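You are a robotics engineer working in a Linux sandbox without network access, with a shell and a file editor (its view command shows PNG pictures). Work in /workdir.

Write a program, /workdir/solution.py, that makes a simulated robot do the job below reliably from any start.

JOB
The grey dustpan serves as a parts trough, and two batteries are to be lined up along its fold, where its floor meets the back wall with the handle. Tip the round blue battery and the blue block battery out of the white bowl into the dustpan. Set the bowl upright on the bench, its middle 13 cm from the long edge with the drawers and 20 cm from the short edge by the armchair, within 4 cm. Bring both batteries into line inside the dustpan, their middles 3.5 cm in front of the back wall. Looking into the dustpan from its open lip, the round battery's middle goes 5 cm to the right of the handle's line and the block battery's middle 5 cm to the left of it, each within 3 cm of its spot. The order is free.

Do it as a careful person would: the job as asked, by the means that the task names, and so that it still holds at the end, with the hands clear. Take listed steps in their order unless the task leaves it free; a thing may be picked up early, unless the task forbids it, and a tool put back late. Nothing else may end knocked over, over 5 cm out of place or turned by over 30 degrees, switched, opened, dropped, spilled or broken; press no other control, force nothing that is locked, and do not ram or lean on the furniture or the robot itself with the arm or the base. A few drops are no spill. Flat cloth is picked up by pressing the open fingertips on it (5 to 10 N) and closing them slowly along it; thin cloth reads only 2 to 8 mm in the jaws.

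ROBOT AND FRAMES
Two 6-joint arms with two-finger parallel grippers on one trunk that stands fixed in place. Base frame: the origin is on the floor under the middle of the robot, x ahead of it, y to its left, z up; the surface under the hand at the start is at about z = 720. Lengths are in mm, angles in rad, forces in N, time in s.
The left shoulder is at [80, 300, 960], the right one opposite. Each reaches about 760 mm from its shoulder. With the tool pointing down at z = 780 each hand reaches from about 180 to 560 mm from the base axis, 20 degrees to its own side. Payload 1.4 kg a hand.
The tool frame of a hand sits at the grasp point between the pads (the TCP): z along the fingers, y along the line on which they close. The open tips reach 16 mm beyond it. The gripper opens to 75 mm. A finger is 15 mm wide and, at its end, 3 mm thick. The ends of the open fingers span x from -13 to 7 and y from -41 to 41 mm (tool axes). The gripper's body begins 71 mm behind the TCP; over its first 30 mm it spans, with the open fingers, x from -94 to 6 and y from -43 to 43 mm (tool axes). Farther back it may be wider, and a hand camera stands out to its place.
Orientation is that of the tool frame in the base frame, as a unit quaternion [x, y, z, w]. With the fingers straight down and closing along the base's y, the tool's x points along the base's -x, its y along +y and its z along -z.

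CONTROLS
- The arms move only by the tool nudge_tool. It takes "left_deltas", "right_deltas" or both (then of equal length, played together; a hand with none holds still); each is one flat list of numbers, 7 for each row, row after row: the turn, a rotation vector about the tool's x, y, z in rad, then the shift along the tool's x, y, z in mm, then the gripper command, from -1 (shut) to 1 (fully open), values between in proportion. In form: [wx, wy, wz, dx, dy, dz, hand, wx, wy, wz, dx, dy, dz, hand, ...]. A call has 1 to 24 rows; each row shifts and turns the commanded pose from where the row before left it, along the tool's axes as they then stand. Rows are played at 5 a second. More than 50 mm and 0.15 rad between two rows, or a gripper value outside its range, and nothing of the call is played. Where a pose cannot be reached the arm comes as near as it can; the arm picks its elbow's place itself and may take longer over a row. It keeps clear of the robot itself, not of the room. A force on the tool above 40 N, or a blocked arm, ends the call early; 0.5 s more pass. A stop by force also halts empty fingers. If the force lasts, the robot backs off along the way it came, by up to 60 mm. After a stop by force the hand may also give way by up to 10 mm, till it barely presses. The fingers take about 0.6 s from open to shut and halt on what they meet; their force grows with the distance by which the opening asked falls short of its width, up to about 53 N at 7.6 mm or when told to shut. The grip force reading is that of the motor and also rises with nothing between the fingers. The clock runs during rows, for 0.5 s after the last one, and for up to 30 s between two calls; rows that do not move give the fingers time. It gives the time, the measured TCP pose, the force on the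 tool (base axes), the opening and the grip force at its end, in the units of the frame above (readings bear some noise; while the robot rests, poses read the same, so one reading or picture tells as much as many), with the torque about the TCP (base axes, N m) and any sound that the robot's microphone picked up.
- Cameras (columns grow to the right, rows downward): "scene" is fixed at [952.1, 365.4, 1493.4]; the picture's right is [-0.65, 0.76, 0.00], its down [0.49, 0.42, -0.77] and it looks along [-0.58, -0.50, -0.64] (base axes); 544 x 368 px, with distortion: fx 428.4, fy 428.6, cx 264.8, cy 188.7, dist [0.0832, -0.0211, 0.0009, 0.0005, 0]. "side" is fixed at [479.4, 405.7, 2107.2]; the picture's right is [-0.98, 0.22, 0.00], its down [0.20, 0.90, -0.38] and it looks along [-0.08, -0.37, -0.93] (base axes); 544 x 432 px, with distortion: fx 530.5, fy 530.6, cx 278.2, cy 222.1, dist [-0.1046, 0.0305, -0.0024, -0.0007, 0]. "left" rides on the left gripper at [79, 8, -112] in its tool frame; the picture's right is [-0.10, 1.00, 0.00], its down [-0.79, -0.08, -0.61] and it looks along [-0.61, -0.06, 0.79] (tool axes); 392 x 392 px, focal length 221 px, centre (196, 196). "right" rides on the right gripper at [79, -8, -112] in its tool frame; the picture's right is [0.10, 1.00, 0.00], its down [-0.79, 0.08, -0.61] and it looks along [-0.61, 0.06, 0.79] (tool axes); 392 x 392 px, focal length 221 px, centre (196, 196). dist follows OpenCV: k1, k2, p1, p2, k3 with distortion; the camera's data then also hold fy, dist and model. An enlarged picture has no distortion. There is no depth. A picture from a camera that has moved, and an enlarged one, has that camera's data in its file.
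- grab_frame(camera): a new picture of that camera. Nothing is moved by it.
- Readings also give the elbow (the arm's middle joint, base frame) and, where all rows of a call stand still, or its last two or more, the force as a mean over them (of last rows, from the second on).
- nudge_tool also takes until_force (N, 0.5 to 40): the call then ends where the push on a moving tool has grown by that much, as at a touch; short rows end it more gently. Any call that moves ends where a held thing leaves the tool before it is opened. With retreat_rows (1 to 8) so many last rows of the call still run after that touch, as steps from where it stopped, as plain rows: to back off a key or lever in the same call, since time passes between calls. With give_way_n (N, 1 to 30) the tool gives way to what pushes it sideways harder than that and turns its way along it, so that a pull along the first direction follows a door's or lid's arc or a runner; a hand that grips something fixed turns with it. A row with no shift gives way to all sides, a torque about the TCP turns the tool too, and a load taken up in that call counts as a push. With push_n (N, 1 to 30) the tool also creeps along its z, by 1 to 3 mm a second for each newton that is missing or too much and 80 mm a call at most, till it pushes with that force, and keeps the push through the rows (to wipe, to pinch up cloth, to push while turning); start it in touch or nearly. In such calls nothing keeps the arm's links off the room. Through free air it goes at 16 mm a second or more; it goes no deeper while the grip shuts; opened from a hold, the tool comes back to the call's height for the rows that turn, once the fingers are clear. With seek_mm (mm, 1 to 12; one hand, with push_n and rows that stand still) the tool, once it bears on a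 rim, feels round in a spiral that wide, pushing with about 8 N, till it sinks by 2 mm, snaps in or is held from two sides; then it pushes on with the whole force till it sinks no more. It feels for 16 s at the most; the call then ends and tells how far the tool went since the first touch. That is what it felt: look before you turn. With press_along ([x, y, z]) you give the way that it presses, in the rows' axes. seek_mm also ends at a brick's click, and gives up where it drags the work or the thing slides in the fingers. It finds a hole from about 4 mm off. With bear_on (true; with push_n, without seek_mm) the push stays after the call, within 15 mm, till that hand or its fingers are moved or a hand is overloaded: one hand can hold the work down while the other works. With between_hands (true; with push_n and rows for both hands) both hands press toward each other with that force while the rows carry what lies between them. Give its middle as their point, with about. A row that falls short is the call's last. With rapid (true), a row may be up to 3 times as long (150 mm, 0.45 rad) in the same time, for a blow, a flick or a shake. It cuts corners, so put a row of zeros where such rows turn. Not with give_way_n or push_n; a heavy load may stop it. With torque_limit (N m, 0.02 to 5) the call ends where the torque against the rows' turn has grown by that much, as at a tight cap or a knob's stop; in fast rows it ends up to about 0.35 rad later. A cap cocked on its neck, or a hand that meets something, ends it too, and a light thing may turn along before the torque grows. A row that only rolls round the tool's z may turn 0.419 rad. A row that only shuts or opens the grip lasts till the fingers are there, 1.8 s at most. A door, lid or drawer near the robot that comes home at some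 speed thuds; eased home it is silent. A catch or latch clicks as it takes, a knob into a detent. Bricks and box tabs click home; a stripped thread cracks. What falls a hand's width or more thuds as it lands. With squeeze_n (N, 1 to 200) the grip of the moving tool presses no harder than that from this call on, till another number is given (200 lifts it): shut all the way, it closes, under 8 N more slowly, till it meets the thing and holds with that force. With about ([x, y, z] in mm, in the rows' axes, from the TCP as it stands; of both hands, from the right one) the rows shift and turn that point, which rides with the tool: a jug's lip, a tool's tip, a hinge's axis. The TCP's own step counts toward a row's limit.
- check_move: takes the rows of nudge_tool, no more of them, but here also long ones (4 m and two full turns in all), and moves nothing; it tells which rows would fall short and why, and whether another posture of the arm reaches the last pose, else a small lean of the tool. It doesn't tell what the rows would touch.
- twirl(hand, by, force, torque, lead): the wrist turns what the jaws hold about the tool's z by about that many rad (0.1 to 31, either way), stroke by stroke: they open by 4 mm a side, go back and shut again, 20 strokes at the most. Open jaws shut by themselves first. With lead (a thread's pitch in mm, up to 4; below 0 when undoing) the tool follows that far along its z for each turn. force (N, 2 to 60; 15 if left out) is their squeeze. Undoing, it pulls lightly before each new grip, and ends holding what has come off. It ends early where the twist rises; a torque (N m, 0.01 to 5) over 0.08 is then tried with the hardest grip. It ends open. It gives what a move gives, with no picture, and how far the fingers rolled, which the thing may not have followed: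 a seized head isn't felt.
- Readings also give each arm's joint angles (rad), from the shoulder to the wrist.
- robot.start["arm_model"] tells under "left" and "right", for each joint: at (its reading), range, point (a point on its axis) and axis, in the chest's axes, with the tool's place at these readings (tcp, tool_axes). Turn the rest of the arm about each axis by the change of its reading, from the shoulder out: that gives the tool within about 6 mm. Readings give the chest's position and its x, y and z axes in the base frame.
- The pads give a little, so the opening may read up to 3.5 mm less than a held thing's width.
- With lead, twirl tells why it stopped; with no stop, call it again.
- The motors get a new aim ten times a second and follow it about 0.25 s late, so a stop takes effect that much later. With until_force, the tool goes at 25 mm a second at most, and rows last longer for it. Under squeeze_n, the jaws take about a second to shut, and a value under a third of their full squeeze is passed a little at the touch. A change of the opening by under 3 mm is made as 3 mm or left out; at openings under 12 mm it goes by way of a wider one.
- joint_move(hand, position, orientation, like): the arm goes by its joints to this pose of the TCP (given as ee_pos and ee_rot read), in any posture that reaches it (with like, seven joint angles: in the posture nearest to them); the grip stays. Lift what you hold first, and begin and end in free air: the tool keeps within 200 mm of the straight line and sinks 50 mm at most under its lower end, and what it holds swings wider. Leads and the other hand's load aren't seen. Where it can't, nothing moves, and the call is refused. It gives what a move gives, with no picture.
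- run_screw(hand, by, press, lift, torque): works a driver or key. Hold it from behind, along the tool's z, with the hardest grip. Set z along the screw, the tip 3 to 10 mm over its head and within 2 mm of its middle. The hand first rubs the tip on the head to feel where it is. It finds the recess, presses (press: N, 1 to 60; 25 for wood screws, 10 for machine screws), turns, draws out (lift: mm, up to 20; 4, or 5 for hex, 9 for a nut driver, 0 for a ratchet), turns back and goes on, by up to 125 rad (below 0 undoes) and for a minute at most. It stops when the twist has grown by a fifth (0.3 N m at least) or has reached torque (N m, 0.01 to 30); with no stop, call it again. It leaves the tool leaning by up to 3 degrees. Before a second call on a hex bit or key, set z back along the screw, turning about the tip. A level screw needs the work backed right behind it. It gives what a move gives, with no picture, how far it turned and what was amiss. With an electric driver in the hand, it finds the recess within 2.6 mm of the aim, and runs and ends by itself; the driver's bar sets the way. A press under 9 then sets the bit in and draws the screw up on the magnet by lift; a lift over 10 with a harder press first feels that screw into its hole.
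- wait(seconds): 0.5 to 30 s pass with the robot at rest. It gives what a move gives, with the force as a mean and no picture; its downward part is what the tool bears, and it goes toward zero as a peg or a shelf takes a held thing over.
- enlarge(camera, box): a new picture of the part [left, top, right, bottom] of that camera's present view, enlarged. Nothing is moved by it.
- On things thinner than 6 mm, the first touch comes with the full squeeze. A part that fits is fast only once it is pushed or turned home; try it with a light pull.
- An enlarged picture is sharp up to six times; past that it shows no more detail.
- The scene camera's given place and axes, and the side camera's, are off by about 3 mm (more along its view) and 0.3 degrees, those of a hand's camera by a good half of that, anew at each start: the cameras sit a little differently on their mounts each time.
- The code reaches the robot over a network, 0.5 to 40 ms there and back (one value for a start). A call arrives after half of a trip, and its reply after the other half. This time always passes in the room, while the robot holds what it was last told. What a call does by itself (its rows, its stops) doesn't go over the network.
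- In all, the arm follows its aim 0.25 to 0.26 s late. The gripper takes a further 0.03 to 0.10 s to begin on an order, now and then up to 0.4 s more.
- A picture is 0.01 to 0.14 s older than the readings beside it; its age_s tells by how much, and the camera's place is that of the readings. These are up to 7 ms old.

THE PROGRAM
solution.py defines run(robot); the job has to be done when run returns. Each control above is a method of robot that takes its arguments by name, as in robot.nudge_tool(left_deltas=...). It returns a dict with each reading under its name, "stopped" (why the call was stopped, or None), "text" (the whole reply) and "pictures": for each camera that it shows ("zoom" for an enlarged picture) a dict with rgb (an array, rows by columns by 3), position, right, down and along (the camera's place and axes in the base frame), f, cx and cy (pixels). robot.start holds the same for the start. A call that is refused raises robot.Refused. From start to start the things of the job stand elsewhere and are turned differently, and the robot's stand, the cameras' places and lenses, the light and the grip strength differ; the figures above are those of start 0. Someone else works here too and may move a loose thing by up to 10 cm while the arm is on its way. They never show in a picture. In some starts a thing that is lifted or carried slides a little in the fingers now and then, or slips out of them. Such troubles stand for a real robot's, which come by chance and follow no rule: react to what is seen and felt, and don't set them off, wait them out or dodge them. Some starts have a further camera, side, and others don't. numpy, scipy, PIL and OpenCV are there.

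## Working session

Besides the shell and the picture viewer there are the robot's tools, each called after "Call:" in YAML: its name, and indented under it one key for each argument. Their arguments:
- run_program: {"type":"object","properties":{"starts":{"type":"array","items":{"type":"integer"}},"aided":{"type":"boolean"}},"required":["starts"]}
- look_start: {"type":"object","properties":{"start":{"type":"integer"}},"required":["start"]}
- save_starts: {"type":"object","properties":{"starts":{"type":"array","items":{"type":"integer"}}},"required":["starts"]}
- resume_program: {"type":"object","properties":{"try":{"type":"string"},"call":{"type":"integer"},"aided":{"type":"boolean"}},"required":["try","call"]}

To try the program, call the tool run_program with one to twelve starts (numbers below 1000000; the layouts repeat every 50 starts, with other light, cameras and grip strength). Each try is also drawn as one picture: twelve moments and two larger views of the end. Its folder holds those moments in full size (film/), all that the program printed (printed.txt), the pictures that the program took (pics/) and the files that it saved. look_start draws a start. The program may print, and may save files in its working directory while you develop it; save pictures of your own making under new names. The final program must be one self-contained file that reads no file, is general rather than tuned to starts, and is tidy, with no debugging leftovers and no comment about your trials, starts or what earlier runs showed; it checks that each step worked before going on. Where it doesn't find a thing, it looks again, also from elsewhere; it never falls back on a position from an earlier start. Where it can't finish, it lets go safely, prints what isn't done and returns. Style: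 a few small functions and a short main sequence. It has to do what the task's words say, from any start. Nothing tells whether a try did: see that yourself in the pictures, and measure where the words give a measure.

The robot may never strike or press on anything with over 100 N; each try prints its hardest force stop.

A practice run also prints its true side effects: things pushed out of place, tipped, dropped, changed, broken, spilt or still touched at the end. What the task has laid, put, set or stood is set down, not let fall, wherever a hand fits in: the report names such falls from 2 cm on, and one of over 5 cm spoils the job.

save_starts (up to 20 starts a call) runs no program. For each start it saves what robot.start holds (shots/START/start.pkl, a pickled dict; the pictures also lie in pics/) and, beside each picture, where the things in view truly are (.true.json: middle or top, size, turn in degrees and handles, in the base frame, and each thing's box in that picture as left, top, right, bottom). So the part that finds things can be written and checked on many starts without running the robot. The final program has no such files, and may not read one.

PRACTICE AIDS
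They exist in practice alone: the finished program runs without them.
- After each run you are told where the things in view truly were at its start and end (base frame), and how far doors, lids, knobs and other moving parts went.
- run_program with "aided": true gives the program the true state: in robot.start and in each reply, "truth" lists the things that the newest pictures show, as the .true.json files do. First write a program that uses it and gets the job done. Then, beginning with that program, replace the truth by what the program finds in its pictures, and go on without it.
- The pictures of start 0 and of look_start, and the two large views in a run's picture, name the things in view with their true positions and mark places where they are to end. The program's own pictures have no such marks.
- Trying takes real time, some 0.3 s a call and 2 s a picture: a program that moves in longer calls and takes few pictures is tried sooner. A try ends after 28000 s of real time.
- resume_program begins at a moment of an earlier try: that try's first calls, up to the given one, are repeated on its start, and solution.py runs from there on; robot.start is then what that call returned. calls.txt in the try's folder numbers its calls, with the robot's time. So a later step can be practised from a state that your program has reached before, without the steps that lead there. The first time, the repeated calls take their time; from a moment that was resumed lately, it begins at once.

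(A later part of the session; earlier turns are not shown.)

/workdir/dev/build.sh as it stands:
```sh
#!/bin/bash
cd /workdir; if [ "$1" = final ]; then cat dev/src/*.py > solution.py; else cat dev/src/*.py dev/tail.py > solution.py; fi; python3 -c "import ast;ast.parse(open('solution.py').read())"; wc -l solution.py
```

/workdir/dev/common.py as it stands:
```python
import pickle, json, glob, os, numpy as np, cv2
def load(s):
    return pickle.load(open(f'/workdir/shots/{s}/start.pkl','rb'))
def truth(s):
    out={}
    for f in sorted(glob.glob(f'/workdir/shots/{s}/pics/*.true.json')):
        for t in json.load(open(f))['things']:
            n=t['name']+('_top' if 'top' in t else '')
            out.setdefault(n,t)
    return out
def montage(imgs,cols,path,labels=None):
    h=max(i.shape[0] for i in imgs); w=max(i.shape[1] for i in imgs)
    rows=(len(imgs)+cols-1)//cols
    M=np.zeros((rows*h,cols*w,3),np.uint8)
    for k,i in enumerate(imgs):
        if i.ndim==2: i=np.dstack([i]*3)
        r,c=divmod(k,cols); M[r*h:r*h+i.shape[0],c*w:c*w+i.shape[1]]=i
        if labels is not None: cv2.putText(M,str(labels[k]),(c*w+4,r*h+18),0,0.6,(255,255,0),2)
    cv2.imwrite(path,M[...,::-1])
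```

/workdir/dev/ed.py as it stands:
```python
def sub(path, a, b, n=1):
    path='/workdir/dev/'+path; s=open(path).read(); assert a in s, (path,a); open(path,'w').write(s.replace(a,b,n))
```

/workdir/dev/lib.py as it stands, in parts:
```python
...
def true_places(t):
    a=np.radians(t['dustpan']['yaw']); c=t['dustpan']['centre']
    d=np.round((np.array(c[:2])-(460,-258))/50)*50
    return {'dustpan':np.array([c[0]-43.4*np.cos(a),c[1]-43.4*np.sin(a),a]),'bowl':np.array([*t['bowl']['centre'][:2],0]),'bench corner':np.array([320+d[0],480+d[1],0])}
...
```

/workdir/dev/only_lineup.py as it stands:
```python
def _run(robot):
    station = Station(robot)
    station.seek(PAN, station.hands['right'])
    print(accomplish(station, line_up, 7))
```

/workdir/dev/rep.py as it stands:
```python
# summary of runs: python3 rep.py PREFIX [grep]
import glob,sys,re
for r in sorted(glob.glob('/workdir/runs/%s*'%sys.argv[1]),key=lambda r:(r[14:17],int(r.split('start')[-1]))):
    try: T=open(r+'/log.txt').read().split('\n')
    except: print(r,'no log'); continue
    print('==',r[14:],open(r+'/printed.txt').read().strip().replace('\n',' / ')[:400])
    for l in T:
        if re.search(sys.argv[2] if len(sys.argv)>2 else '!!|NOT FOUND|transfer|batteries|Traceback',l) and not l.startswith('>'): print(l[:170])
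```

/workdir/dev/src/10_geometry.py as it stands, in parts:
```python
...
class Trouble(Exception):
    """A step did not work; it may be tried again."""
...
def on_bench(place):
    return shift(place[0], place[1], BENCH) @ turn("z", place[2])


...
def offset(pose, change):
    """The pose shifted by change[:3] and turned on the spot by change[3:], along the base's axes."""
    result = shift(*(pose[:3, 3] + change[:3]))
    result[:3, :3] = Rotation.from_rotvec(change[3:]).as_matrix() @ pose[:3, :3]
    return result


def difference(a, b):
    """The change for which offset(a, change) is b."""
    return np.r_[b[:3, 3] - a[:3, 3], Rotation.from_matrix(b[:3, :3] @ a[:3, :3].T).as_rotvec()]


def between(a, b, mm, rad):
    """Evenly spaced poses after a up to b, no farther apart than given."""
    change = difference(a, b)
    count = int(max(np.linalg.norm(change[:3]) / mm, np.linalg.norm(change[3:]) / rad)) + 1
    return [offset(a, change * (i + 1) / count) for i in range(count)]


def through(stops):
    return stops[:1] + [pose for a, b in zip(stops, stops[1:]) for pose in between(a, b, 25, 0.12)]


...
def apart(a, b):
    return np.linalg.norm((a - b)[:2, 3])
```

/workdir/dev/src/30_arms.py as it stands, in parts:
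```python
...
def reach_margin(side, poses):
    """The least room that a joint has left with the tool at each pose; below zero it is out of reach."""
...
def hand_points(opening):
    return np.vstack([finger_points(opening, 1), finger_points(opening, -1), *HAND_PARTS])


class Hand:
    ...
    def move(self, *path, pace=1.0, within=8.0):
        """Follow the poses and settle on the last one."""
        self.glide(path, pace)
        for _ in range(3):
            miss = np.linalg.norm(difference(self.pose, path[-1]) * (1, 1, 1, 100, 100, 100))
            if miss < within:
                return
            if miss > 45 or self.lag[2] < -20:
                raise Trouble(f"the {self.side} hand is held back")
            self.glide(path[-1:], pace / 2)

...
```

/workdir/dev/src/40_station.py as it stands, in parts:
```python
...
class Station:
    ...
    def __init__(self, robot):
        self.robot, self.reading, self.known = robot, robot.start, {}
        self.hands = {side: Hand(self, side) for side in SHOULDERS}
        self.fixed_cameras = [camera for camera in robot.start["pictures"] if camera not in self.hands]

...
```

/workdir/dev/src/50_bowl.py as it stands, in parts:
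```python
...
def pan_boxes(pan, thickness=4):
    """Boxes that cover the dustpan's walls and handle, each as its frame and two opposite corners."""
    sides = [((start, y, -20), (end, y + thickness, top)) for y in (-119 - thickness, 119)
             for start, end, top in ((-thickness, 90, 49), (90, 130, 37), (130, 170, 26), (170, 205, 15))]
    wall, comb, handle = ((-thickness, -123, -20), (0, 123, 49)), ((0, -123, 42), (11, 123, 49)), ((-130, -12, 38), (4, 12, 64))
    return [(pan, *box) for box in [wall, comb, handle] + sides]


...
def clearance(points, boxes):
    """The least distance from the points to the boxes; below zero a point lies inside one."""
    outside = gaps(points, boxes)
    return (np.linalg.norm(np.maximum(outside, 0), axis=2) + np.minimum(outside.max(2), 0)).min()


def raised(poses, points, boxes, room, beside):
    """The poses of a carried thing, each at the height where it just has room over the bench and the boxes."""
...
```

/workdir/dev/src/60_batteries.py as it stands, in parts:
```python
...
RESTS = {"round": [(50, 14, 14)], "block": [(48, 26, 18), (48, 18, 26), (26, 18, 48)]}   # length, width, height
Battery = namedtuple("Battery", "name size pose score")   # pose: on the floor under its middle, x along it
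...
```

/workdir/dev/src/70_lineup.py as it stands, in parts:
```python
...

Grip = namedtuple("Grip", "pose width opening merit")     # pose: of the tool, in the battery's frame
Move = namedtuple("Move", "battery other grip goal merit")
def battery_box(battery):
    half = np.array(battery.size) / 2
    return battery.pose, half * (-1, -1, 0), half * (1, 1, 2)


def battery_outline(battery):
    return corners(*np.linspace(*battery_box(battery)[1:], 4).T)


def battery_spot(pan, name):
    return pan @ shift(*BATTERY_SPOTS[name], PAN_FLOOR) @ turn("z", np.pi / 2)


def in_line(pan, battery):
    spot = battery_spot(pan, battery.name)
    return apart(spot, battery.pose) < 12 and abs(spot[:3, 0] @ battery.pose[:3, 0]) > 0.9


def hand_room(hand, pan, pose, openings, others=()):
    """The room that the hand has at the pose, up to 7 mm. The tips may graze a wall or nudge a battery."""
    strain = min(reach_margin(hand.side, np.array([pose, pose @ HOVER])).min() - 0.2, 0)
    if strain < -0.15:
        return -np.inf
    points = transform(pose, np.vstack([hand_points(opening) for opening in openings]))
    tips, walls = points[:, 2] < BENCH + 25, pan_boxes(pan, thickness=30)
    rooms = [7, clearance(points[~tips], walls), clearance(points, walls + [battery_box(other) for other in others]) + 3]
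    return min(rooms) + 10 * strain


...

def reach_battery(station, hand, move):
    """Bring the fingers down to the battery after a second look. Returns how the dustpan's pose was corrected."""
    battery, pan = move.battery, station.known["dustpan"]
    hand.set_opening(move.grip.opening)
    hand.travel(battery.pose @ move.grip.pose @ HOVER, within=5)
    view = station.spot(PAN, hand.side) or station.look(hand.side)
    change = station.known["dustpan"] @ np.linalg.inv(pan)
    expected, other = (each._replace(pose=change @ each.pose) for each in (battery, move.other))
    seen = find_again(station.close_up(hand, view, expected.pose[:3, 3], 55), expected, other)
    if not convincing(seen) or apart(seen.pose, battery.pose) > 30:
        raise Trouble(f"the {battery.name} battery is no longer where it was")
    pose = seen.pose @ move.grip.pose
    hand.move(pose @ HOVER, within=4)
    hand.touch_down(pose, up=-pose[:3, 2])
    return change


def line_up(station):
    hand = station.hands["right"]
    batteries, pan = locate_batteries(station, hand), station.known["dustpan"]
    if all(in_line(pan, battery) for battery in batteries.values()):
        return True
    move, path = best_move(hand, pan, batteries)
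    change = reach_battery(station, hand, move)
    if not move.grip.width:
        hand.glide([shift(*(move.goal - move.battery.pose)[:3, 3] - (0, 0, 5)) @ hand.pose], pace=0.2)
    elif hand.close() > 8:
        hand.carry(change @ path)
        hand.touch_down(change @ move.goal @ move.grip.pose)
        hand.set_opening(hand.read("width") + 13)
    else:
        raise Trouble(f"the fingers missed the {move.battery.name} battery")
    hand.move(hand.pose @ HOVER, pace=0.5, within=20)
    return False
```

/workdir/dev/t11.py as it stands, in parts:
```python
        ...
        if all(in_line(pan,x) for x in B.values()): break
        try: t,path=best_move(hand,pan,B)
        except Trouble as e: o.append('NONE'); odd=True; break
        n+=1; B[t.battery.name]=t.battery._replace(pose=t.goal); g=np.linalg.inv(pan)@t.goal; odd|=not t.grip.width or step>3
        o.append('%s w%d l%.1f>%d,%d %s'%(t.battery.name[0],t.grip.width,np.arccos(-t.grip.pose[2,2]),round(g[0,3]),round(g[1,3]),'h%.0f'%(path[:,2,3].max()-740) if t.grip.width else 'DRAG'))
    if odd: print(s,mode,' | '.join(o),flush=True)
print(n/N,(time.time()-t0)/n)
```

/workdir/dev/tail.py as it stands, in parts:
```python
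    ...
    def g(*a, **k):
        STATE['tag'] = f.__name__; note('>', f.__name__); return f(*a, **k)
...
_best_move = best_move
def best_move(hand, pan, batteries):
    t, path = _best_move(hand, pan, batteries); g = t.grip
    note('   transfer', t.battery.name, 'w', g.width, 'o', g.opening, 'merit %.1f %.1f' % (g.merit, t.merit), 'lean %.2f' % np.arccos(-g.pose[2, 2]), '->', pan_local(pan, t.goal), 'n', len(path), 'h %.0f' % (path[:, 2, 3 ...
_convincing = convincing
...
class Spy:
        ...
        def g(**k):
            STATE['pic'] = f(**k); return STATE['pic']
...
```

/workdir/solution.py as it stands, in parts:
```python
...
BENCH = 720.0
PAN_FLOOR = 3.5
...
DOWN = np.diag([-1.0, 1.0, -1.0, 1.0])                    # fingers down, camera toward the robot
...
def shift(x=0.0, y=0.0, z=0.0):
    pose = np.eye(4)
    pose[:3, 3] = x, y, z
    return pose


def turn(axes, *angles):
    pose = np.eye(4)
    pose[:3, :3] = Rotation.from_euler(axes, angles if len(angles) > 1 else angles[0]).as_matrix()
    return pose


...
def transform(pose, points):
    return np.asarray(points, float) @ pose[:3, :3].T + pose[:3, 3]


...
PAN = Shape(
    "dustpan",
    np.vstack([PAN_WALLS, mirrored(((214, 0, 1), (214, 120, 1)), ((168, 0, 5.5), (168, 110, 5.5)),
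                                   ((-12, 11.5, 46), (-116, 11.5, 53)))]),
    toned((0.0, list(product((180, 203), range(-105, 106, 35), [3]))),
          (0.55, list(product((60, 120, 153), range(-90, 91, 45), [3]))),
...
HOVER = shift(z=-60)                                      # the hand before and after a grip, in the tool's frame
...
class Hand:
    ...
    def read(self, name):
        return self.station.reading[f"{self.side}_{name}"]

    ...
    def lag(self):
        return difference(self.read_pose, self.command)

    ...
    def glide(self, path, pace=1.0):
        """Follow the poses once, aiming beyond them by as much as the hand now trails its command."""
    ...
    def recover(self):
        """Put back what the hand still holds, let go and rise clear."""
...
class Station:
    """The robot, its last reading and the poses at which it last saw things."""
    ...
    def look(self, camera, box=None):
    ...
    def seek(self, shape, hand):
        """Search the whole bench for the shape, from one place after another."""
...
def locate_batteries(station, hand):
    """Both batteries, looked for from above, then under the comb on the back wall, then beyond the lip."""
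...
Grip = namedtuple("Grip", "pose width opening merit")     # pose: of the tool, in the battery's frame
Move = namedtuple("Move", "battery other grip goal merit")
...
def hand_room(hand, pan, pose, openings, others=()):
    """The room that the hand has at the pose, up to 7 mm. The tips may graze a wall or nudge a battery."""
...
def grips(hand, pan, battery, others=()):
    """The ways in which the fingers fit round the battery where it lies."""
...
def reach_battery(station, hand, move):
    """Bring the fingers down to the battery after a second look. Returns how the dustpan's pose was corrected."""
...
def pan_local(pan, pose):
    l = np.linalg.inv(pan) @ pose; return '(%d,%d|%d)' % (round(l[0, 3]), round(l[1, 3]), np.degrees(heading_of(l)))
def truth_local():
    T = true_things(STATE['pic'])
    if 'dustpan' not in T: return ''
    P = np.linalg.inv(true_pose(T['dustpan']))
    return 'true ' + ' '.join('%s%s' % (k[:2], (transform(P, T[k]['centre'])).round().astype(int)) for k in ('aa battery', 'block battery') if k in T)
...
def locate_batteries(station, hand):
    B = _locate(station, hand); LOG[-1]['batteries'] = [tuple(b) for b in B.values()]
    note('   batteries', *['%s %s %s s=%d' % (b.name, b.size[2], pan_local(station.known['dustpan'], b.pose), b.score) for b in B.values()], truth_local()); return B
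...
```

```bash
cd /workdir/dev; cat > exp.py <<'E'
def exp_drag(station, opening, name='round'):
    hand = station.hands['right']
    B, pan = locate_batteries(station, hand), station.known['dustpan']
    b, other = B[name], B['block' if name == 'round' else 'round']
    print('at', pan_local(pan, b.pose), truth_local(), 'grips', len(list(grips(hand, pan, b))))
    way = b.pose[:3, 0] * np.sign(b.pose[:3, 0] @ pan[:3, 0])
    opts = []
    for q, lean, tilt, slide in product((1, -1), (0, .2, .4, .6, -.3), (0, .2, -.2, .4, -.4), (0, -14, 14)):
        pose = b.pose @ shift(slide, 0, 7) @ turn('z', np.pi / 2 - q * np.pi / 2) @ turn('xy', tilt, lean) @ shift(z=22) @ DOWN
        opts.append((hand_room(hand, pan, pose, (opening,), [other]) - 4 * abs(lean) - 5 * abs(tilt) - abs(slide) / 10, q, lean, tilt, slide, pose))
    m, q, lean, tilt, slide, pose = max(opts, key=lambda o: o[0]); print('drag', round(m, 1), q, lean, tilt, slide)
    move = Move(b, other, Grip(np.linalg.inv(b.pose) @ shift(z=-4) @ pose, 0, opening, 0), None, 0)
    reach_battery(station, hand, move)
    p0 = hand.pose; print('tip height', round(transform(p0, (0, 0, 16))[2] - BENCH - PAN_FLOOR, 1), 'lag', hand.lag[:3].round(), 'w', hand.read('width'))
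    station.look('right', [100, 200, 292, 392])
    hand.glide([shift(*40 * way - (0, 0, 4)) @ hand.pose], pace=0.2)
    print('moved', ((hand.pose - p0)[:3, 3] @ pan[:3, :3]).round())
    station.look('right', [100, 200, 292, 392])
    hand.move(hand.pose @ HOVER, pace=0.5, within=20)
def _run(robot):
    station = Station(robot)
    station.seek(PAN, station.hands['right'])
    for opening in (7, 7):
        try: exp_drag(station, opening)
        except Trouble as e: print(e); station.hands['right'].recover()
    locate_batteries(station, station.hands['right']); print(truth_local())
E
./build.sh; cat exp.py >> ../solution.py; python3 -c "import mujoco" 2>&1 | tail -1
```

```text
1127 solution.py
```

Call:
resume_program:
  try: "012_start16"
  call: 103
  aided: true

```text
start 16: the program ran to its end; ended at 197 s after 48 calls; force stops 0; side effects: none; picture: runs/016_start16/film.png
truly, at the start (base frame, mm): bowl middle [470.0, 108.0, 751.0], turned -106.0 degrees; dustpan middle [510.0, -208.0, 752.0], turned 90.0 degrees; aa battery middle [489.0, 102.0, 732.0], turned -106.0 degrees; dustpan top [510.0, -170.0, 725.0], turned 90.0 degrees; block battery middle [456.0, 112.0, 749.0], turned -106.0 degrees; speaker panel middle [692.0, -290.0, 732.0], turned -102.0 degrees; middle bench drawer middle [548.0, -245.0, 586.0], slid to 0.0 (shut 0.0, open 330.0); nail brush middle [440.0, -670.0, 737.0], turned -105.0 degrees; speaker cabinet middle [765.0, -108.0, 760.0], turned -122.0 degrees; sponge middle [550.0, -680.0, 736.0]
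truly, at the end (base frame, mm): bowl middle [498.0, 327.0, 751.0], turned -57.0 degrees; dustpan middle [511.0, -208.0, 752.0], turned 90.0 degrees; aa battery middle [619.0, -133.0, 731.0], turned -90.0 degrees; dustpan top [511.0, -170.0, 725.0], turned 90.0 degrees; block battery middle [509.0, -177.0, 732.0], turned 177.0 degrees; speaker panel middle [692.0, -290.0, 732.0], turned -102.0 degrees; speaker cabinet middle [765.0, -108.0, 760.0], turned -122.0 degrees; middle bench drawer middle [548.0, -245.0, 586.0], slid to 0.0 (shut 0.0, open 330.0); jar lid middle [836.0, -198.0, 786.0], turned -90.0 degrees; towel middle [753.0, 9.0, 730.0], its own corners [[852.0, 96.0, 724.0], [869.0, -52.0, 723.0], [657.0, -77.0, 723.0], [633.0, 22.0, 724.0]], 43% lying open; jar middle [836.0, -198.0, 754.0], turned -90.0 degrees
truly, parts that move: middle bench drawer slides from 0 (shut) to 330 (open) mm: 0 at the start, 0 to 0 on the way, 0 at the end; left bench drawer slides from 0 (shut) to 330 (open) mm: 0 at the start, 0 to 0 on the way, 0 at the end
at (56,-108|-11) true aa[  58 -107   11] bl[74  1 12] grips 0
drag 4.5 1 0 -0.4 0
tip height 17.2 lag [-2. -0. -9.] w 7.6
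moved [32. -3.  0.]
at (88,-113|0) true aa[  87 -111   11] bl[74  2 12] grips 0
drag 1.9 1 0 -0.4 0
tip height 17.3 lag [ -3.  -1. -10.] w 7.3
moved [35.  2. -0.]
true aa[ 118 -108   11] bl[74  2 12]
```

Call:
resume_program:
  try: "012_start20"
  call: 137
  aided: true

```text
start 20: the program ran to its end; ended at 243 s after 54 calls; force stops 0; side effects: none; picture: runs/017_start20/film.png
truly, at the start (base frame, mm): bowl middle [443.0, 87.0, 751.0], turned 8.0 degrees; dustpan middle [510.0, -208.0, 752.0], turned 90.0 degrees; aa battery middle [440.0, 107.0, 732.0], turned 8.0 degrees; dustpan top [510.0, -170.0, 725.0], turned 90.0 degrees; block battery middle [445.0, 72.0, 749.0], turned 8.0 degrees; speaker panel middle [692.0, -290.0, 732.0], turned -102.0 degrees; middle bench drawer middle [548.0, -245.0, 586.0], slid to 0.0 (shut 0.0, open 330.0); left bench drawer middle [548.0, 218.0, 586.0], slid to 0.0 (shut 0.0, open 330.0); nail brush middle [440.0, -670.0, 737.0], turned -105.0 degrees; speaker cabinet middle [765.0, -108.0, 760.0], turned -122.0 degrees; sponge middle [550.0, -680.0, 736.0]
truly, at the end (base frame, mm): bowl middle [501.0, 331.0, 751.0], turned 18.0 degrees; dustpan middle [510.0, -208.0, 752.0], turned 90.0 degrees; aa battery middle [564.0, -216.0, 730.0], turned 29.0 degrees; dustpan top [510.0, -170.0, 725.0], turned 90.0 degrees; block battery middle [597.0, -180.0, 732.0], turned 112.0 degrees; speaker panel middle [692.0, -290.0, 732.0], turned -102.0 degrees; speaker cabinet middle [765.0, -108.0, 760.0], turned -122.0 degrees; middle bench drawer middle [548.0, -245.0, 586.0], slid to 0.0 (shut 0.0, open 330.0); jar lid middle [836.0, -198.0, 786.0], turned -90.0 degrees; towel middle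 [753.0, 9.0, 730.0], its own corners [[852.0, 96.0, 724.0], [869.0, -52.0, 723.0], [657.0, -77.0, 723.0], [633.0, 22.0, 724.0]], 43% lying open; jar middle [836.0, -198.0, 754.0], turned -90.0 degrees
truly, parts that move: middle bench drawer slides from 0 (shut) to 330 (open) mm: 0 at the start, 0 to 0 on the way, 0 at the end; left bench drawer slides from 0 (shut) to 330 (open) mm: 0 at the start, 0 to 0 on the way, 0 at the end
at (24,-7|119) true aa[22 -5 10] bl[ 55 -57  12] grips 0
drag 5.0 -1 0 -0.4 0
tip height 15.9 lag [-2.  3. -9.] w 7.8
moved [ 15. -33.  -0.]
at (33,-41|118) true aa[ 33 -40  10] bl[ 66 -79  12] grips 9
drag 4.6 -1 0 -0.4 0
tip height 14.3 lag [-4. -0. -9.] w 6.0
the right arm does not reach
true aa[ 35 -54  10] bl[ 71 -87  12]
```

```bash
cd /workdir/dev; python3 - <<'E'
s=open('src/70_lineup.py').read()
a=s.index('def hand_room'); b=s.index('def reach_battery')
new='''def hand_room(hand, pan, pose, openings, other):
    """The room that the hand has at the pose, up to 7 mm. The tips may graze a wall or nudge the other battery."""
    strain = min(reach_margin(hand.side, np.array([pose, pose @ HOVER])).min() - 0.2, 0)
    if strain < -0.15:
        return -np.inf
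    points = transform(pose, np.vstack([hand_points(opening) for opening in openings]))
    tips, walls = points[:, 2] < BENCH + 25, pan_boxes(pan, thickness=30)
    return min(7, clearance(points[~tips], walls), clearance(points, walls + [battery_box(other)]) + 3) + 10 * strain


def grips(hand, pan, battery, other):
    """The ways in which the fingers fit round the battery where it lies."""
    for quarter, tilt, lean, slide, play in product(range(4), (0, -0.3, 0.3), LEANS, (0, -0.3, 0.3), (20, 11)):
        length, width = np.roll(battery.size[:2], quarter).tolist()
        if (width + play) * abs(tilt) < battery.size[2] - 5:
            pose = turn("z", quarter * np.pi / 2) @ shift(slide * length, 0, 7) @ turn("xy", tilt, lean) @ shift(z=10) @ DOWN
            room = hand_room(hand, pan, battery.pose @ pose, (width + play, width), other)
            yield Grip(pose, width, width + play, room, 0.15 * play - 6 * abs(tilt) - 3 * abs(lean) - 4 * abs(slide))


def straddles(hand, pan, battery, other):
    """The ways in which the nearly shut fingertips can bear on the battery's back, to drag it."""
    for yaw, tilt, lean, slide in product((0, np.pi), (0, -0.3, 0.3, -0.55, 0.55), LEANS, (0, -14, 14)):
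        pose = turn("z", yaw) @ shift(slide, 0, battery.size[2] - 7) @ turn("xy", tilt, lean) @ shift(z=22) @ DOWN
        room = hand_room(hand, pan, battery.pose @ pose, (7,), other)
        yield Grip(pose, 0, 7, room, -4 * abs(tilt) - 3 * abs(lean) - abs(slide) / 14)


def is_ready(pan, battery):
    """Whether the battery is on its spot or lies the right way round on the open floor."""
    local = np.linalg.inv(pan) @ battery.pose
    return in_line(pan, battery) or 75 < local[0, 3] < 150 and abs(local[1, 3]) < 70 and abs(local[1, 0]) > 0.9


def places(pan, battery, other):
    """Free places to put the battery, with their merits: its spot, or the open floor, where it can be gripped anew."""
    spot = battery_spot(pan, battery.name)
    goals = [(spot @ turn("z", yaw), 8) for yaw in (0, np.pi) if not in_line(pan, battery)]
    for (x, y), quarter in product(((90, 50), (90, -50), (130, 0)), range(4)):
        goal = pan @ shift(x, y, PAN_FLOOR) @ turn("z", quarter * np.pi / 2)
        merit = apart(goal, other.pose) / 20 - 30 if is_ready(pan, battery) else 2 - apart(goal, spot) / 50
        goals.append((goal, merit + quarter % 2))
    return [(goal, merit) for goal, merit in goals
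            if clearance(transform(goal, battery_outline(battery)), [battery_box(other)]) > 8]


def strokes(pan, battery, other):
    """Places to drag the battery to, roughly along its length; the more room it has there, the better."""
    boxes = pan_boxes(pan, thickness=100) + [battery_box(other), (pan, (168, -200, -50), (400, 200, 50))]
    for yaw, length in product((0, -0.35, 0.35), (-55, 55)):
        goal = battery.pose @ turn("z", yaw) @ shift(length) @ turn("z", -yaw)
        room = clearance(transform(goal, battery_outline(battery)), boxes)
        if room > -12 and not is_ready(pan, battery):
            yield goal, min(room, 25) / 4 - 12


def battery_path(hand, pan, move):
    """The lowest clear way for the hand: out from the walls, across and in again. None if there is none."""
    battery, grip, paths = move.battery, move.grip, []
    if not grip.width:
        return [move.goal @ grip.pose] if hand_room(hand, pan, move.goal @ grip.pose, (grip.opening,), move.other) > 1.5 else None
    if hand_room(hand, pan, move.goal @ grip.pose, (grip.width + 13,), move.other) < 4:
        return None
    points = np.vstack([battery_outline(battery), transform(grip.pose, hand_points(grip.width))])
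    walls, other = pan_boxes(pan, thickness=30), [battery_box(move.other)]
    to_walls, to_other = (min(clearance(transform(battery.pose, points), boxes) - 2, 6) for boxes in (walls, other))
    start = shift(*-10 * (battery.pose @ grip.pose)[:3, 2]) @ battery.pose
    for depth, aside in product((0, 70, 105, 140), (0, -35, 35)):
        outs = [shift(*pan[:3, :2] @ (max(depth - (np.linalg.inv(pan) @ end)[0, 3], 0), y)) @ end
                for end, y in ((start, aside), (move.goal, 0))]
        poses = raised(through([start, *outs, move.goal]), points, other, room=10, beside=max(to_other, 0.1))
        swept = np.vstack([transform(pose, points) for pose in poses])
        if reach_margin(hand.side, poses @ grip.pose).min() > 0.05 and clearance(swept, walls) > to_walls:
            paths.append(poses @ grip.pose)
    return min(paths, key=lambda path: path[:, 2, 3].max() + len(path), default=None)


def best_move(hand, pan, batteries, tried):
    """The most promising move that is clear all the way, and its path. Hand poses tried before count for less."""
    moves = []
    for (battery, other), (holds, goals) in product(permutations(batteries.values()), ((grips, places), (straddles, strokes))):
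        for grip, (goal, merit) in product([grip for grip in holds(hand, pan, battery, other) if grip.room > 1.5], goals(pan, battery, other)):
            repeats = sum(separation(battery.pose @ grip.pose, pose) < 20 for pose in tried)
            moves.append(Move(battery, other, grip, goal, grip.room + grip.merit + merit - 4 * repeats))
    for move in sorted(moves, key=lambda move: -move.merit):
        path = battery_path(hand, pan, move)
        if path is not None:
            return move, path
    raise Trouble("the fingers cannot get at a battery")


'''
s=s[:a]+new+s[b:]
s=s.replace('Grip = namedtuple("Grip", "pose width opening merit")     # pose: of the tool, in the battery\'s frame','LEANS = (0, 0.3, 0.55, -0.3)\nGrip = namedtuple("Grip", "pose width opening room merit")     # pose: of the tool, in the battery\'s frame')
s=s.replace('''    move, path = best_move(hand, pan, batteries)
''','''    move, path = best_move(hand, pan, batteries, station.tried)
''').replace('''    hand.move(pose @ HOVER, within=4)
''','''    station.tried.append(pose)
    hand.move(pose @ HOVER, within=4)
''').replace("- (0, 0, 5)) @ hand.pose","- (0, 0, 4)) @ hand.pose")
open('src/70_lineup.py','w').write(s)
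from ed import sub
sub('src/10_geometry.py','''def between(a''','''def separation(a, b):
    """How much two poses differ, a hundredth of a radian counting as a millimetre."""
    return np.linalg.norm(difference(a, b) * (1, 1, 1, 100, 100, 100))


def between(a''')
sub('src/30_arms.py','np.linalg.norm(difference(self.pose, path[-1]) * (1, 1, 1, 100, 100, 100))','separation(self.pose, path[-1])')
sub('src/40_station.py','self.robot, self.reading, self.known = robot, robot.start, {}','self.robot, self.reading, self.known, self.tried = robot, robot.start, {}, []')
sub('tail.py','''def best_move(hand, pan, batteries):
    t, path = _best_move(hand, pan, batteries)''','''def best_move(hand, pan, batteries, tried):
    t, path = _best_move(hand, pan, batteries, tried)''')
sub('tail.py',"'merit %.1f %.1f' % (g.merit, t.merit)","'room %.1f merit %.1f' % (g.room, t.merit)")
sub('t11.py','best_move(hand,pan,B)','best_move(hand,pan,B,[])')
sub('t11.py','odd|=not t.grip.width or step>3','odd|=step>3; nd+=not t.grip.width')
sub('t11.py','n=0\n','n=0; nd=0\n')
sub('t11.py','print(n/N,','print(n/N,nd/N,')
E
(python3 t11.py 1 45 > o1.txt &  python3 t11.py 2 45 > o2.txt; wait); cat o1.txt o2.txt | cut -c1-260
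```

```text
39 1 18,-22|108 | 26,29|52 | b w0 l0.3>73,59 DRAG | b w48 l0.0>90,-50 h10 | r w50 l0.5>90,50 h16 | r w50 l0.0>35,50 h10 | b w48 l0.0>35,-50 h10
5 1 11,-47|78 | 28,-13|175 | b w0 l0.0>84,-18 DRAG | b w48 l0.0>90,-50 h10 | r w0 l0.6>40,0 DRAG | r w50 l0.0>35,50 h10 | b w48 l0.0>35,-50 h10
6 0 19,-67|62 | 31,-26|35 | b w0 l0.0>76,6 DRAG | b w48 l0.0>90,-50 h10 | r w0 l0.4>45,-19 DRAG | r w50 l0.3>35,50 h11 | b w48 l0.0>35,-50 h10
35 1 24,-48|67 | 25,-4|140 | b w0 l0.3>77,-23 DRAG | b w48 l0.3>90,-50 h11 | r w0 l0.4>45,2 DRAG | r w50 l0.0>35,50 h10 | b w48 l0.0>35,-50 h10
2.977777777777778 0.35555555555555557 1.2368586170139597
36 0 24,-82|135 | 53,39|36 | b w26 l0.3>90,-50 h11 | r w0 l0.5>75,-105 DRAG | b w48 l0.0>35,-50 h10 | b w48 l0.0>90,50 h10 | b w48 l0.0>35,-50 h10 | b w48 l0.0>90,50 h10 | b w48 l0.0>35,-50 h10 | b w48 l0.0>90,50 h10
20 0 42,-101|157 | 71,7|142 | b w48 l0.3>35,-50 h11 | r w0 l0.4>97,-104 DRAG | r w0 l0.4>42,-102 DRAG | r w0 l0.4>97,-104 DRAG | r w0 l0.4>42,-102 DRAG | r w0 l0.4>97,-104 DRAG | r w0 l0.4>42,-102 DRAG | r w0 l0.4>97,-104 DRAG
3.066666666666667 0.6222222222222222 1.4903632402420044
```

```bash
cd /workdir/dev; python3 - <<'E'
from ed import sub
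sub('src/70_lineup.py',' @ shift(length) @ turn("z", -yaw)',' @ shift(length)')
sub('src/70_lineup.py','hand.glide([shift(*(move.goal - move.battery.pose)[:3, 3] - (0, 0, 4)) @ hand.pose], pace=0.2)','hand.glide([offset(hand.pose, difference(move.battery.pose @ move.grip.pose, path[0]) - (0, 0, 4, 0, 0, 0))], pace=0.2)')
E
cat > t17.py <<'E'
from lib import *
import types
hand=types.SimpleNamespace(side='right'); pan=on_bench(true_places(truth(20))['dustpan'])
for u,v,a in ((97,-104,157),(97,-103,180),(97,-93,200),(97,-98,180),(110,-93,200)):
    b=Battery('round',RESTS['round'][0],pan@shift(u,v,PAN_FLOOR)@turn('z',np.radians(a)),1)
    o=Battery('block',RESTS['block'][0],pan@shift(35,-50,PAN_FLOOR)@turn('z',np.pi/2),1)
    print(u,v,a)
    for g in sorted(grips(hand,pan,b,o),key=lambda g:-g.room)[:3]:
        P=b.pose@g.pose
        print('  ',round(g.room,1),g.opening,(np.linalg.inv(pan)@P)[:3,2],(np.linalg.inv(pan)@P)[:3,0],reach_margin('right',np.array([P,P@HOVER])))
E
python3 t17.py
```

```text
97 -104 157
   1.2 25 [ 0.14 -0.38 -0.91] [-0.88  0.37 -0.3 ] [0.48 0.68]
   -3.3 25 [ 0.14 -0.38 -0.91] [-0.88  0.37 -0.3 ] [0.39 0.58]
   -7.8 25 [ 0.14 -0.38 -0.91] [-0.88  0.37 -0.3 ] [0.29 0.49]
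97 -103 180
   0.3 25 [-0.   -0.3  -0.96] [ 1. -0.  0.] [0.27 0.26]
   0.3 25 [-0.28 -0.3  -0.91] [ 0.96 -0.   -0.3 ] [0.22 0.2 ]
   0.3 25 [ 0.28 -0.3  -0.91] [-0.96  0.   -0.3 ] [0.4  0.56]
97 -93 200
   7 25 [-0.16 -0.37 -0.91] [ 0.9   0.33 -0.3 ] [0.51 0.6 ]
   7 25 [ 0.1  -0.28 -0.96] [-0.94 -0.34  0.  ] [0.48 0.48]
   7 25 [ 0.1  -0.28 -0.96] [-0.94 -0.34  0.  ] [0.5  0.51]
97 -98 180
   5.3 25 [-0.   -0.3  -0.96] [ 1. -0.  0.] [0.27 0.26]
   5.3 25 [-0.28 -0.3  -0.91] [ 0.96 -0.   -0.3 ] [0.25 0.2 ]
   5.3 25 [ 0.28 -0.3  -0.91] [-0.96  0.   -0.3 ] [0.44 0.61]
110 -93 200
   7 25 [ 0.1  -0.28 -0.96] [0.94 0.34 0.  ] [0.41 0.54]
   7 25 [-0.16 -0.37 -0.91] [ 0.9   0.33 -0.3 ] [0.46 0.59]
   7 25 [-0.16 -0.37 -0.91] [ 0.9   0.33 -0.3 ] [0.47 0.57]
```

```bash
cd /workdir/dev; ./build.sh; cat only_lineup.py >> ../solution.py
```

```text
1143 solution.py
```

Call:
resume_program:
  try: "012_start16"
  call: 103
  aided: true

```text
start 16: the program ran to its end; ended at 364 s after 181 calls; force stops 0; side effects: none; picture: runs/018_start16/film.png
truly, at the start (base frame, mm): bowl middle [470.0, 108.0, 751.0], turned -106.0 degrees; dustpan middle [510.0, -208.0, 752.0], turned 90.0 degrees; aa battery middle [489.0, 102.0, 732.0], turned -106.0 degrees; dustpan top [510.0, -170.0, 725.0], turned 90.0 degrees; block battery middle [456.0, 112.0, 749.0], turned -106.0 degrees; speaker panel middle [692.0, -290.0, 732.0], turned -102.0 degrees; middle bench drawer middle [548.0, -245.0, 586.0], slid to 0.0 (shut 0.0, open 330.0); nail brush middle [440.0, -670.0, 737.0], turned -105.0 degrees; speaker cabinet middle [765.0, -108.0, 760.0], turned -122.0 degrees; sponge middle [550.0, -680.0, 736.0]
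truly, at the end (base frame, mm): bowl middle [498.0, 327.0, 751.0], turned -57.0 degrees; dustpan middle [510.0, -208.0, 752.0], turned 90.0 degrees; aa battery middle [461.0, -216.0, 730.0], turned 180.0 degrees; dustpan top [510.0, -170.0, 725.0], turned 90.0 degrees; block battery middle [553.0, -221.0, 732.0], turned -88.0 degrees; middle bench drawer middle [548.0, -245.0, 586.0], slid to 0.0 (shut 0.0, open 330.0); speaker panel middle [692.0, -290.0, 732.0], turned -102.0 degrees; speaker cabinet middle [765.0, -108.0, 760.0], turned -122.0 degrees; towel middle [753.0, 9.0, 730.0], its own corners [[852.0, 96.0, 724.0], [869.0, -52.0, 723.0], [657.0, -77.0, 723.0], [633.0, 22.0, 724.0]], 43% lying open; jar lid middle [836.0, -198.0, 786.0], turned -90.0 degrees; jar middle [836.0, -198.0, 754.0], turned -90.0 degrees
truly, parts that move: middle bench drawer slides from 0 (shut) to 330 (open) mm: 0 at the start, 0 to 0 on the way, 0 at the end; left bench drawer slides from 0 (shut) to 330 (open) mm: 0 at the start, 0 to 0 on the way, 0 at the end
False
```

Call:
resume_program:
  try: "012_start20"
  call: 137
  aided: true

```text
start 20: the program ran to its end; ended at 319 s after 128 calls; force stops 0; side effects: none; picture: runs/019_start20/film.png
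truly, at the start (base frame, mm): bowl middle [443.0, 87.0, 751.0], turned 8.0 degrees; dustpan middle [510.0, -208.0, 752.0], turned 90.0 degrees; aa battery middle [440.0, 107.0, 732.0], turned 8.0 degrees; dustpan top [510.0, -170.0, 725.0], turned 90.0 degrees; block battery middle [445.0, 72.0, 749.0], turned 8.0 degrees; speaker panel middle [692.0, -290.0, 732.0], turned -102.0 degrees; middle bench drawer middle [548.0, -245.0, 586.0], slid to 0.0 (shut 0.0, open 330.0); left bench drawer middle [548.0, 218.0, 586.0], slid to 0.0 (shut 0.0, open 330.0); nail brush middle [440.0, -670.0, 737.0], turned -105.0 degrees; speaker cabinet middle [765.0, -108.0, 760.0], turned -122.0 degrees; sponge middle [550.0, -680.0, 736.0]
truly, at the end (base frame, mm): bowl middle [501.0, 331.0, 751.0], turned 18.0 degrees; dustpan middle [510.0, -208.0, 752.0], turned 90.0 degrees; aa battery middle [456.0, -213.0, 731.0], turned -1.0 degrees; dustpan top [510.0, -170.0, 725.0], turned 90.0 degrees; block battery middle [560.0, -218.0, 732.0], turned 90.0 degrees; speaker panel middle [692.0, -290.0, 732.0], turned -102.0 degrees; speaker cabinet middle [765.0, -108.0, 760.0], turned -122.0 degrees; middle bench drawer middle [548.0, -245.0, 586.0], slid to 0.0 (shut 0.0, open 330.0); jar lid middle [836.0, -198.0, 786.0], turned -90.0 degrees; towel middle [753.0, 9.0, 730.0], its own corners [[852.0, 96.0, 724.0], [869.0, -52.0, 723.0], [657.0, -77.0, 723.0], [633.0, 22.0, 724.0]], 43% lying open; jar middle [836.0, -198.0, 754.0], turned -90.0 degrees
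truly, parts that move: middle bench drawer slides from 0 (shut) to 330 (open) mm: 0 at the start, 0 to 0 on the way, 0 at the end; left bench drawer slides from 0 (shut) to 330 (open) mm: 0 at the start, 0 to 0 on the way, 0 at the end
True
```

Call:
resume_program:
  try: "012_start24"
  call: 102
  aided: true

```text
start 24: the program ran to its end; ended at 281 s after 121 calls; force stops 0; side effects: none; picture: runs/020_start24/film.png
truly, at the start (base frame, mm): bowl middle [390.0, 73.0, 751.0], turned -92.0 degrees; dustpan middle [410.0, -208.0, 752.0], turned 90.0 degrees; aa battery middle [410.0, 72.0, 732.0], turned -92.0 degrees; dustpan top [410.0, -170.0, 725.0], turned 90.0 degrees; block battery middle [375.0, 74.0, 749.0], turned -92.0 degrees; speaker panel middle [592.0, -290.0, 732.0], turned -102.0 degrees; middle bench drawer middle [448.0, -245.0, 586.0], slid to 0.0 (shut 0.0, open 330.0); left bench drawer middle [448.0, 218.0, 586.0], slid to 0.0 (shut 0.0, open 330.0); speaker cabinet middle [665.0, -108.0, 760.0], turned -122.0 degrees; jar lid middle [736.0, -198.0, 786.0], turned -90.0 degrees; speaker housing middle [728.0, 205.0, 733.0], turned -150.0 degrees; jar middle [736.0, -198.0, 754.0], turned -90.0 degrees; nail brush middle [340.0, -670.0, 737.0], turned -105.0 degrees; sponge middle [450.0, -680.0, 736.0]; towel middle [653.0, 9.0, 730.0], its own corners [[752.0, 96.0, 724.0], [769.0, -52.0, 723.0], [557.0, -77.0, 723.0], [533.0, 22.0, 724.0]], 43% lying open; work cloth middle [793.0, 270.0, 721.0], its own corners [[687.0, 370.0, 722.0], [539.0, 6.0, 721.0], [919.0, -75.0, 721.0], [1084.0, 494.0, 721.0]], 98% lying open
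truly, at the end (base frame, mm): bowl middle [409.0, 334.0, 751.0], turned -66.0 degrees; dustpan middle [408.0, -207.0, 752.0], turned 90.0 degrees; aa battery middle [362.0, -223.0, 730.0], turned -178.0 degrees; dustpan top [408.0, -169.0, 725.0], turned 90.0 degrees; block battery middle [456.0, -213.0, 732.0], turned -90.0 degrees; speaker panel middle [592.0, -290.0, 732.0], turned -102.0 degrees; speaker cabinet middle [665.0, -108.0, 760.0], turned -122.0 degrees; middle bench drawer middle [448.0, -245.0, 586.0], slid to 0.0 (shut 0.0, open 330.0); jar lid middle [736.0, -198.0, 786.0], turned -90.0 degrees; towel middle [653.0, 9.0, 730.0], its own corners [[752.0, 96.0, 724.0], [769.0, -52.0, 723.0], [557.0, -77.0, 723.0], [533.0, 22.0, 724.0]], 43% lying open; jar middle [736.0, -198.0, 754.0], turned -90.0 degrees; left bench drawer middle [448.0, 218.0, 586.0], slid to 0.0 (shut 0.0, open 330.0)
truly, parts that move: middle bench drawer slides from 0 (shut) to 330 (open) mm: 0 at the start, 0 to 0 on the way, 0 at the end; left bench drawer slides from 0 (shut) to 330 (open) mm: 0 at the start, 0 to 0 on the way, 0 at the end
True
```

```bash
cd /workdir/dev; for r in 018 019 020; do python3 rep.py $r; done
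```

```text
== 018_start16 False
   batteries round 14 (61,-108|-11) s=592 block 18 (78,0|-3) s=1077 true aa[  58 -107   11] bl[74  1 12]
   transfer block w 48 o 68 room 6.8 merit 17.8 lean 0.00 -> (35,-50|89) n 17 h 11
   batteries block 18 (31,-49|-90) s=1155 round 14 (56,-109|-13) s=591 true aa[  58 -107   11] bl[ 32 -49  12]
   transfer round w 0 o 7 room 7.0 merit -5.4 lean 0.55 -> (111,-102|6) n 1 DRAG
   batteries block 18 (34,-49|-90) s=1212 round 14 (102,-110|2) s=552 true aa[ 100 -109   11] bl[ 32 -49  12]
   transfer round w 0 o 7 room 7.0 merit -5.5 lean 0.55 -> (49,-94|-17) n 1 DRAG
   batteries block 18 (32,-43|-88) s=1168 round 14 (56,-102|-15) s=538 true aa[  55 -102   11] bl[ 30 -43  12]
   transfer round w 0 o 7 room 6.6 merit -3.5 lean 0.30 -> (111,-97|5) n 1 DRAG
   batteries round 14 (96,-107|-4) s=530 block 18 (32,-43|-88) s=1179 true aa[  94 -105   11] bl[ 30 -43  12]
   transfer round w 0 o 7 room 6.5 merit -4.7 lean 0.30 -> (41,-102|-4) n 1 DRAG
   batteries round 14 (46,-111|0) s=519 block 18 (32,-43|-88) s=1188 true aa[  45 -109   11] bl[ 30 -43  12]
   transfer round w 0 o 7 room 7.0 merit -4.3 lean 0.55 -> (97,-92|19) n 1 DRAG
   batteries block 18 (32,-43|-87) s=1182 round 14 (87,-103|16) s=466 true aa[  86 -102   11] bl[ 30 -43  12]
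   transfer round w 14 o 25 room 3.5 merit 10.1 lean 0.30 -> (35,50|-90) n 20 h 12
== 019_start20 True
   batteries block 18 (58,-61|-79) s=1246 round 14 (24,-7|119) s=394 true aa[22 -5 10] bl[ 55 -57  12]
   transfer round w 14 o 25 room 3.2 merit 9.9 lean 0.30 -> (35,50|89) n 8 h 12
   batteries block 18 (54,-61|-79) s=1248 round 14 (50,49|89) s=389 true aa[51 52 11] bl[ 55 -57  12]
   transfer round w 50 o 70 room 7.0 merit 18.0 lean 0.00 -> (35,50|89) n 4 h 11
   batteries block 18 (57,-61|-79) s=1264 round 14 (39,53|90) s=403 true aa[38 54 10] bl[ 55 -57  12]
   transfer block w 48 o 68 room 5.8 merit 16.8 lean 0.00 -> (35,-50|-90) n 5 h 11
   batteries block 18 (32,-54|-91) s=1186 round 14 (36,53|88) s=416 true aa[38 54 11] bl[ 33 -50  12]
== 020_start24 True
   batteries block 18 (53,-35|-74) s=1291 round 14 (28,98|-152) s=477 true aa[27 99 10] bl[ 52 -31  12]
   transfer block w 48 o 68 room 7.0 merit 18.0 lean 0.00 -> (35,-50|-90) n 6 h 11
   batteries block 18 (38,-52|-88) s=1311 round 14 (27,99|-152) s=464 true aa[ 26 100  10] bl[ 38 -47  12]
   transfer round w 0 o 7 room 7.0 merit -6.4 lean 0.55 -> (82,106|-172) n 1 DRAG
   batteries block 18 (39,-52|-89) s=1307 round 14 (46,107|-170) s=549 true aa[ 47 110  10] bl[ 38 -48  12]
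   transfer round w 0 o 7 room 7.0 merit -4.6 lean 0.55 -> (100,97|169) n 1 DRAG
   batteries block 18 (40,-51|-88) s=1302 round 14 (83,110|-178) s=475 true aa[ 81 112  11] bl[ 38 -48  12]
   transfer round w 50 o 70 room 6.7 merit 15.6 lean 0.30 -> (35,50|-90) n 16 h 11
   batteries block 18 (39,-51|-89) s=1317 round 14 (29,46|-88) s=492 true aa[27 46 10] bl[ 37 -48  12]
```

```bash
cd /workdir/dev; for r in 012_start19 011_start7; do echo == $r; sed -n '/> put_bowl_away/,/> line_up/p' ../runs/$r/log.txt | grep -v '^      [lr] t' | cut -c1-130; done
```

```text
== 012_start19
> put_bowl_away
#13 look left  t=-1 bow(434,28,751|78,0) dus(460,-258,752|90,0) aa (456,-217,731|9,172) blo(490,-246,732|46,90)
   spot bench corner [312. 497.] 0.5 err  [ 0.94  0.82 13.04] drift [-0. -0. -0.] twist [-0.9 -2.2  0. ]
#14 look left  t=-1 bow(434,28,751|78,0) dus(460,-258,752|90,0) aa (456,-217,731|9,172) blo(490,-246,732|46,90)
   spot bowl [436.  34.] 0.0 err [2. 6.] [0.92 0.56 4.76] drift [-0. -0.  1.] twist [ 1.1 -2.6 -0.2]
> grip_bowl
      open 40 -> 39.9
#15 look left  t=-1 bow(443,88,751|79,0) dus(460,-258,752|90,0) aa (456,-217,731|9,172) blo(490,-246,732|46,90)
   spot bowl [445.  91.] 0.0 err [2. 3.] [0.88 0.6  6.22] drift [-0.  0.  4.] twist [-2.5 -1.1  2. ]
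   recovered left
   recovered right
> put_bowl_away
      open 75 -> 74.9
#16 look left  t=-1 bow(444,100,751|79,0) dus(460,-258,752|90,0) aa (456,-217,731|9,172) blo(490,-246,732|46,90)
   spot bench corner [315. 510.] -1.0 err  [ 0.94  0.82 13.67] drift [-0. -0.  4.] twist [-2.2 -1.6  1.6]
#17 look left  t=-1 bow(444,100,751|79,0) dus(460,-258,752|90,0) aa (456,-217,731|9,172) blo(490,-246,732|46,90)
   spot bowl [445. 104.] 0.0 err [1. 4.] [0.89 0.53 4.64] drift [-0.  0.  2.] twist [ 1.  -2.7  1.2]
> grip_bowl
      open 40 -> 39.9
#18 look left  t=-1 bow(444,100,751|79,0) dus(460,-258,752|90,0) aa (456,-217,731|9,172) blo(490,-246,732|46,90)
   spot bowl [445. 113.] 0.0 err [ 1. 13.] [0.77 0.67 5.68] drift [-0.  0.  3.] twist [-2.3  0.4  4.2]
      open 0 -> 3.0
> set_bowl_down
   carried
   touched
      open 40 -> 40.3
> put_bowl_away
      open 75 -> 74.9
#19 look left  t=-1 bow(447,308,751|115,0) dus(460,-258,752|90,0) aa (456,-217,731|9,172) blo(490,-246,732|46,90)
   spot bench corner [319. 515.] -3.3 err  [ 0.93  0.79 13.67] drift [-1.  0.  3.] twist [-2.6 -1.1  3.8]
#20 look left  t=-1 bow(447,308,751|115,0) dus(460,-258,752|90,0) aa (456,-217,731|9,172) blo(490,-246,732|46,90)
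   spot bowl [445. 303.] 0.0 err [-2. -5.] [0.95 0.67 4.75] drift [-1.  0.  3.] twist [ 1.6 -2.8  3. ]
> grip_bowl
      open 40 -> 39.9
#21 look left  t=-1 bow(447,308,751|115,0) dus(460,-258,752|90,0) aa (456,-217,731|9,172) blo(490,-246,732|46,90)
   spot bowl [441. 315.] 0.0 err [-6.  7.] [0.78 0.63 5.69] drift [-1.  0.  5.] twist [-1.5 -0.7  5.3]
      open 0 -> 2.3
> set_bowl_down
   carried
   touched
      open 40 -> 40.7
> put_bowl_away
      open 75 -> 74.9
#22 look left  t=-1 bow(447,307,751|117,0) dus(460,-258,752|90,0) aa (456,-217,731|9,172) blo(490,-246,732|46,90)
   spot bench corner [325. 512.] -4.7 err  [ 0.93  0.78 13.41] drift [-1.  0.  5.] twist [-1.8 -1.2  5.1]
> line_up
== 011_start7
> put_bowl_away
#13 look left  t=-1 bow(447,86,751|-177,0) dus(427,-202,752|92,0) blo(426,-199,738|-80,108)
   spot bench corner [326. 502.] -3.2 err  [ 0.94  0.81 13.6 ] drift [ 0. -0. -0.] twist [ 0.3  0.5 -0. ]
#14 look left  t=-1 bow(447,86,751|-177,0) dus(427,-202,752|92,0) blo(426,-199,738|-80,108)
   spot bowl [448.  85.] 0.0 err [ 1. -1.] [0.86 0.6  4.75] drift [-0. -0.  2.] twist [ 1.1 -0.2 -0.1]
> grip_bowl
      open 40 -> 40.0
#15 look left  t=-1 bow(447,86,751|-177,0) dus(427,-202,752|92,0) blo(426,-199,738|-80,108)
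   spot bowl [447.  79.] -0.0 err [ 0. -7.] [0.86 0.62 5.66] drift [-0. -0.  1.] twist [ 1.  -1.4 -0.6]
      open 0 -> 3.8
> set_bowl_down
   carried
> let_go_of_bowl
      open 40 -> 39.8
> put_bowl_away
      open 75 -> 74.9
#16 look left  t=-1 bow(448,298,751|-151,0) dus(427,-202,752|92,0) blo(426,-199,738|-80,108)
   spot bench corner [326. 497.] -2.6 err  [ 0.93  0.79 13.19] drift [-0.  0.  2.] twist [ 1.4 -0.1 -0.5]
> line_up
```

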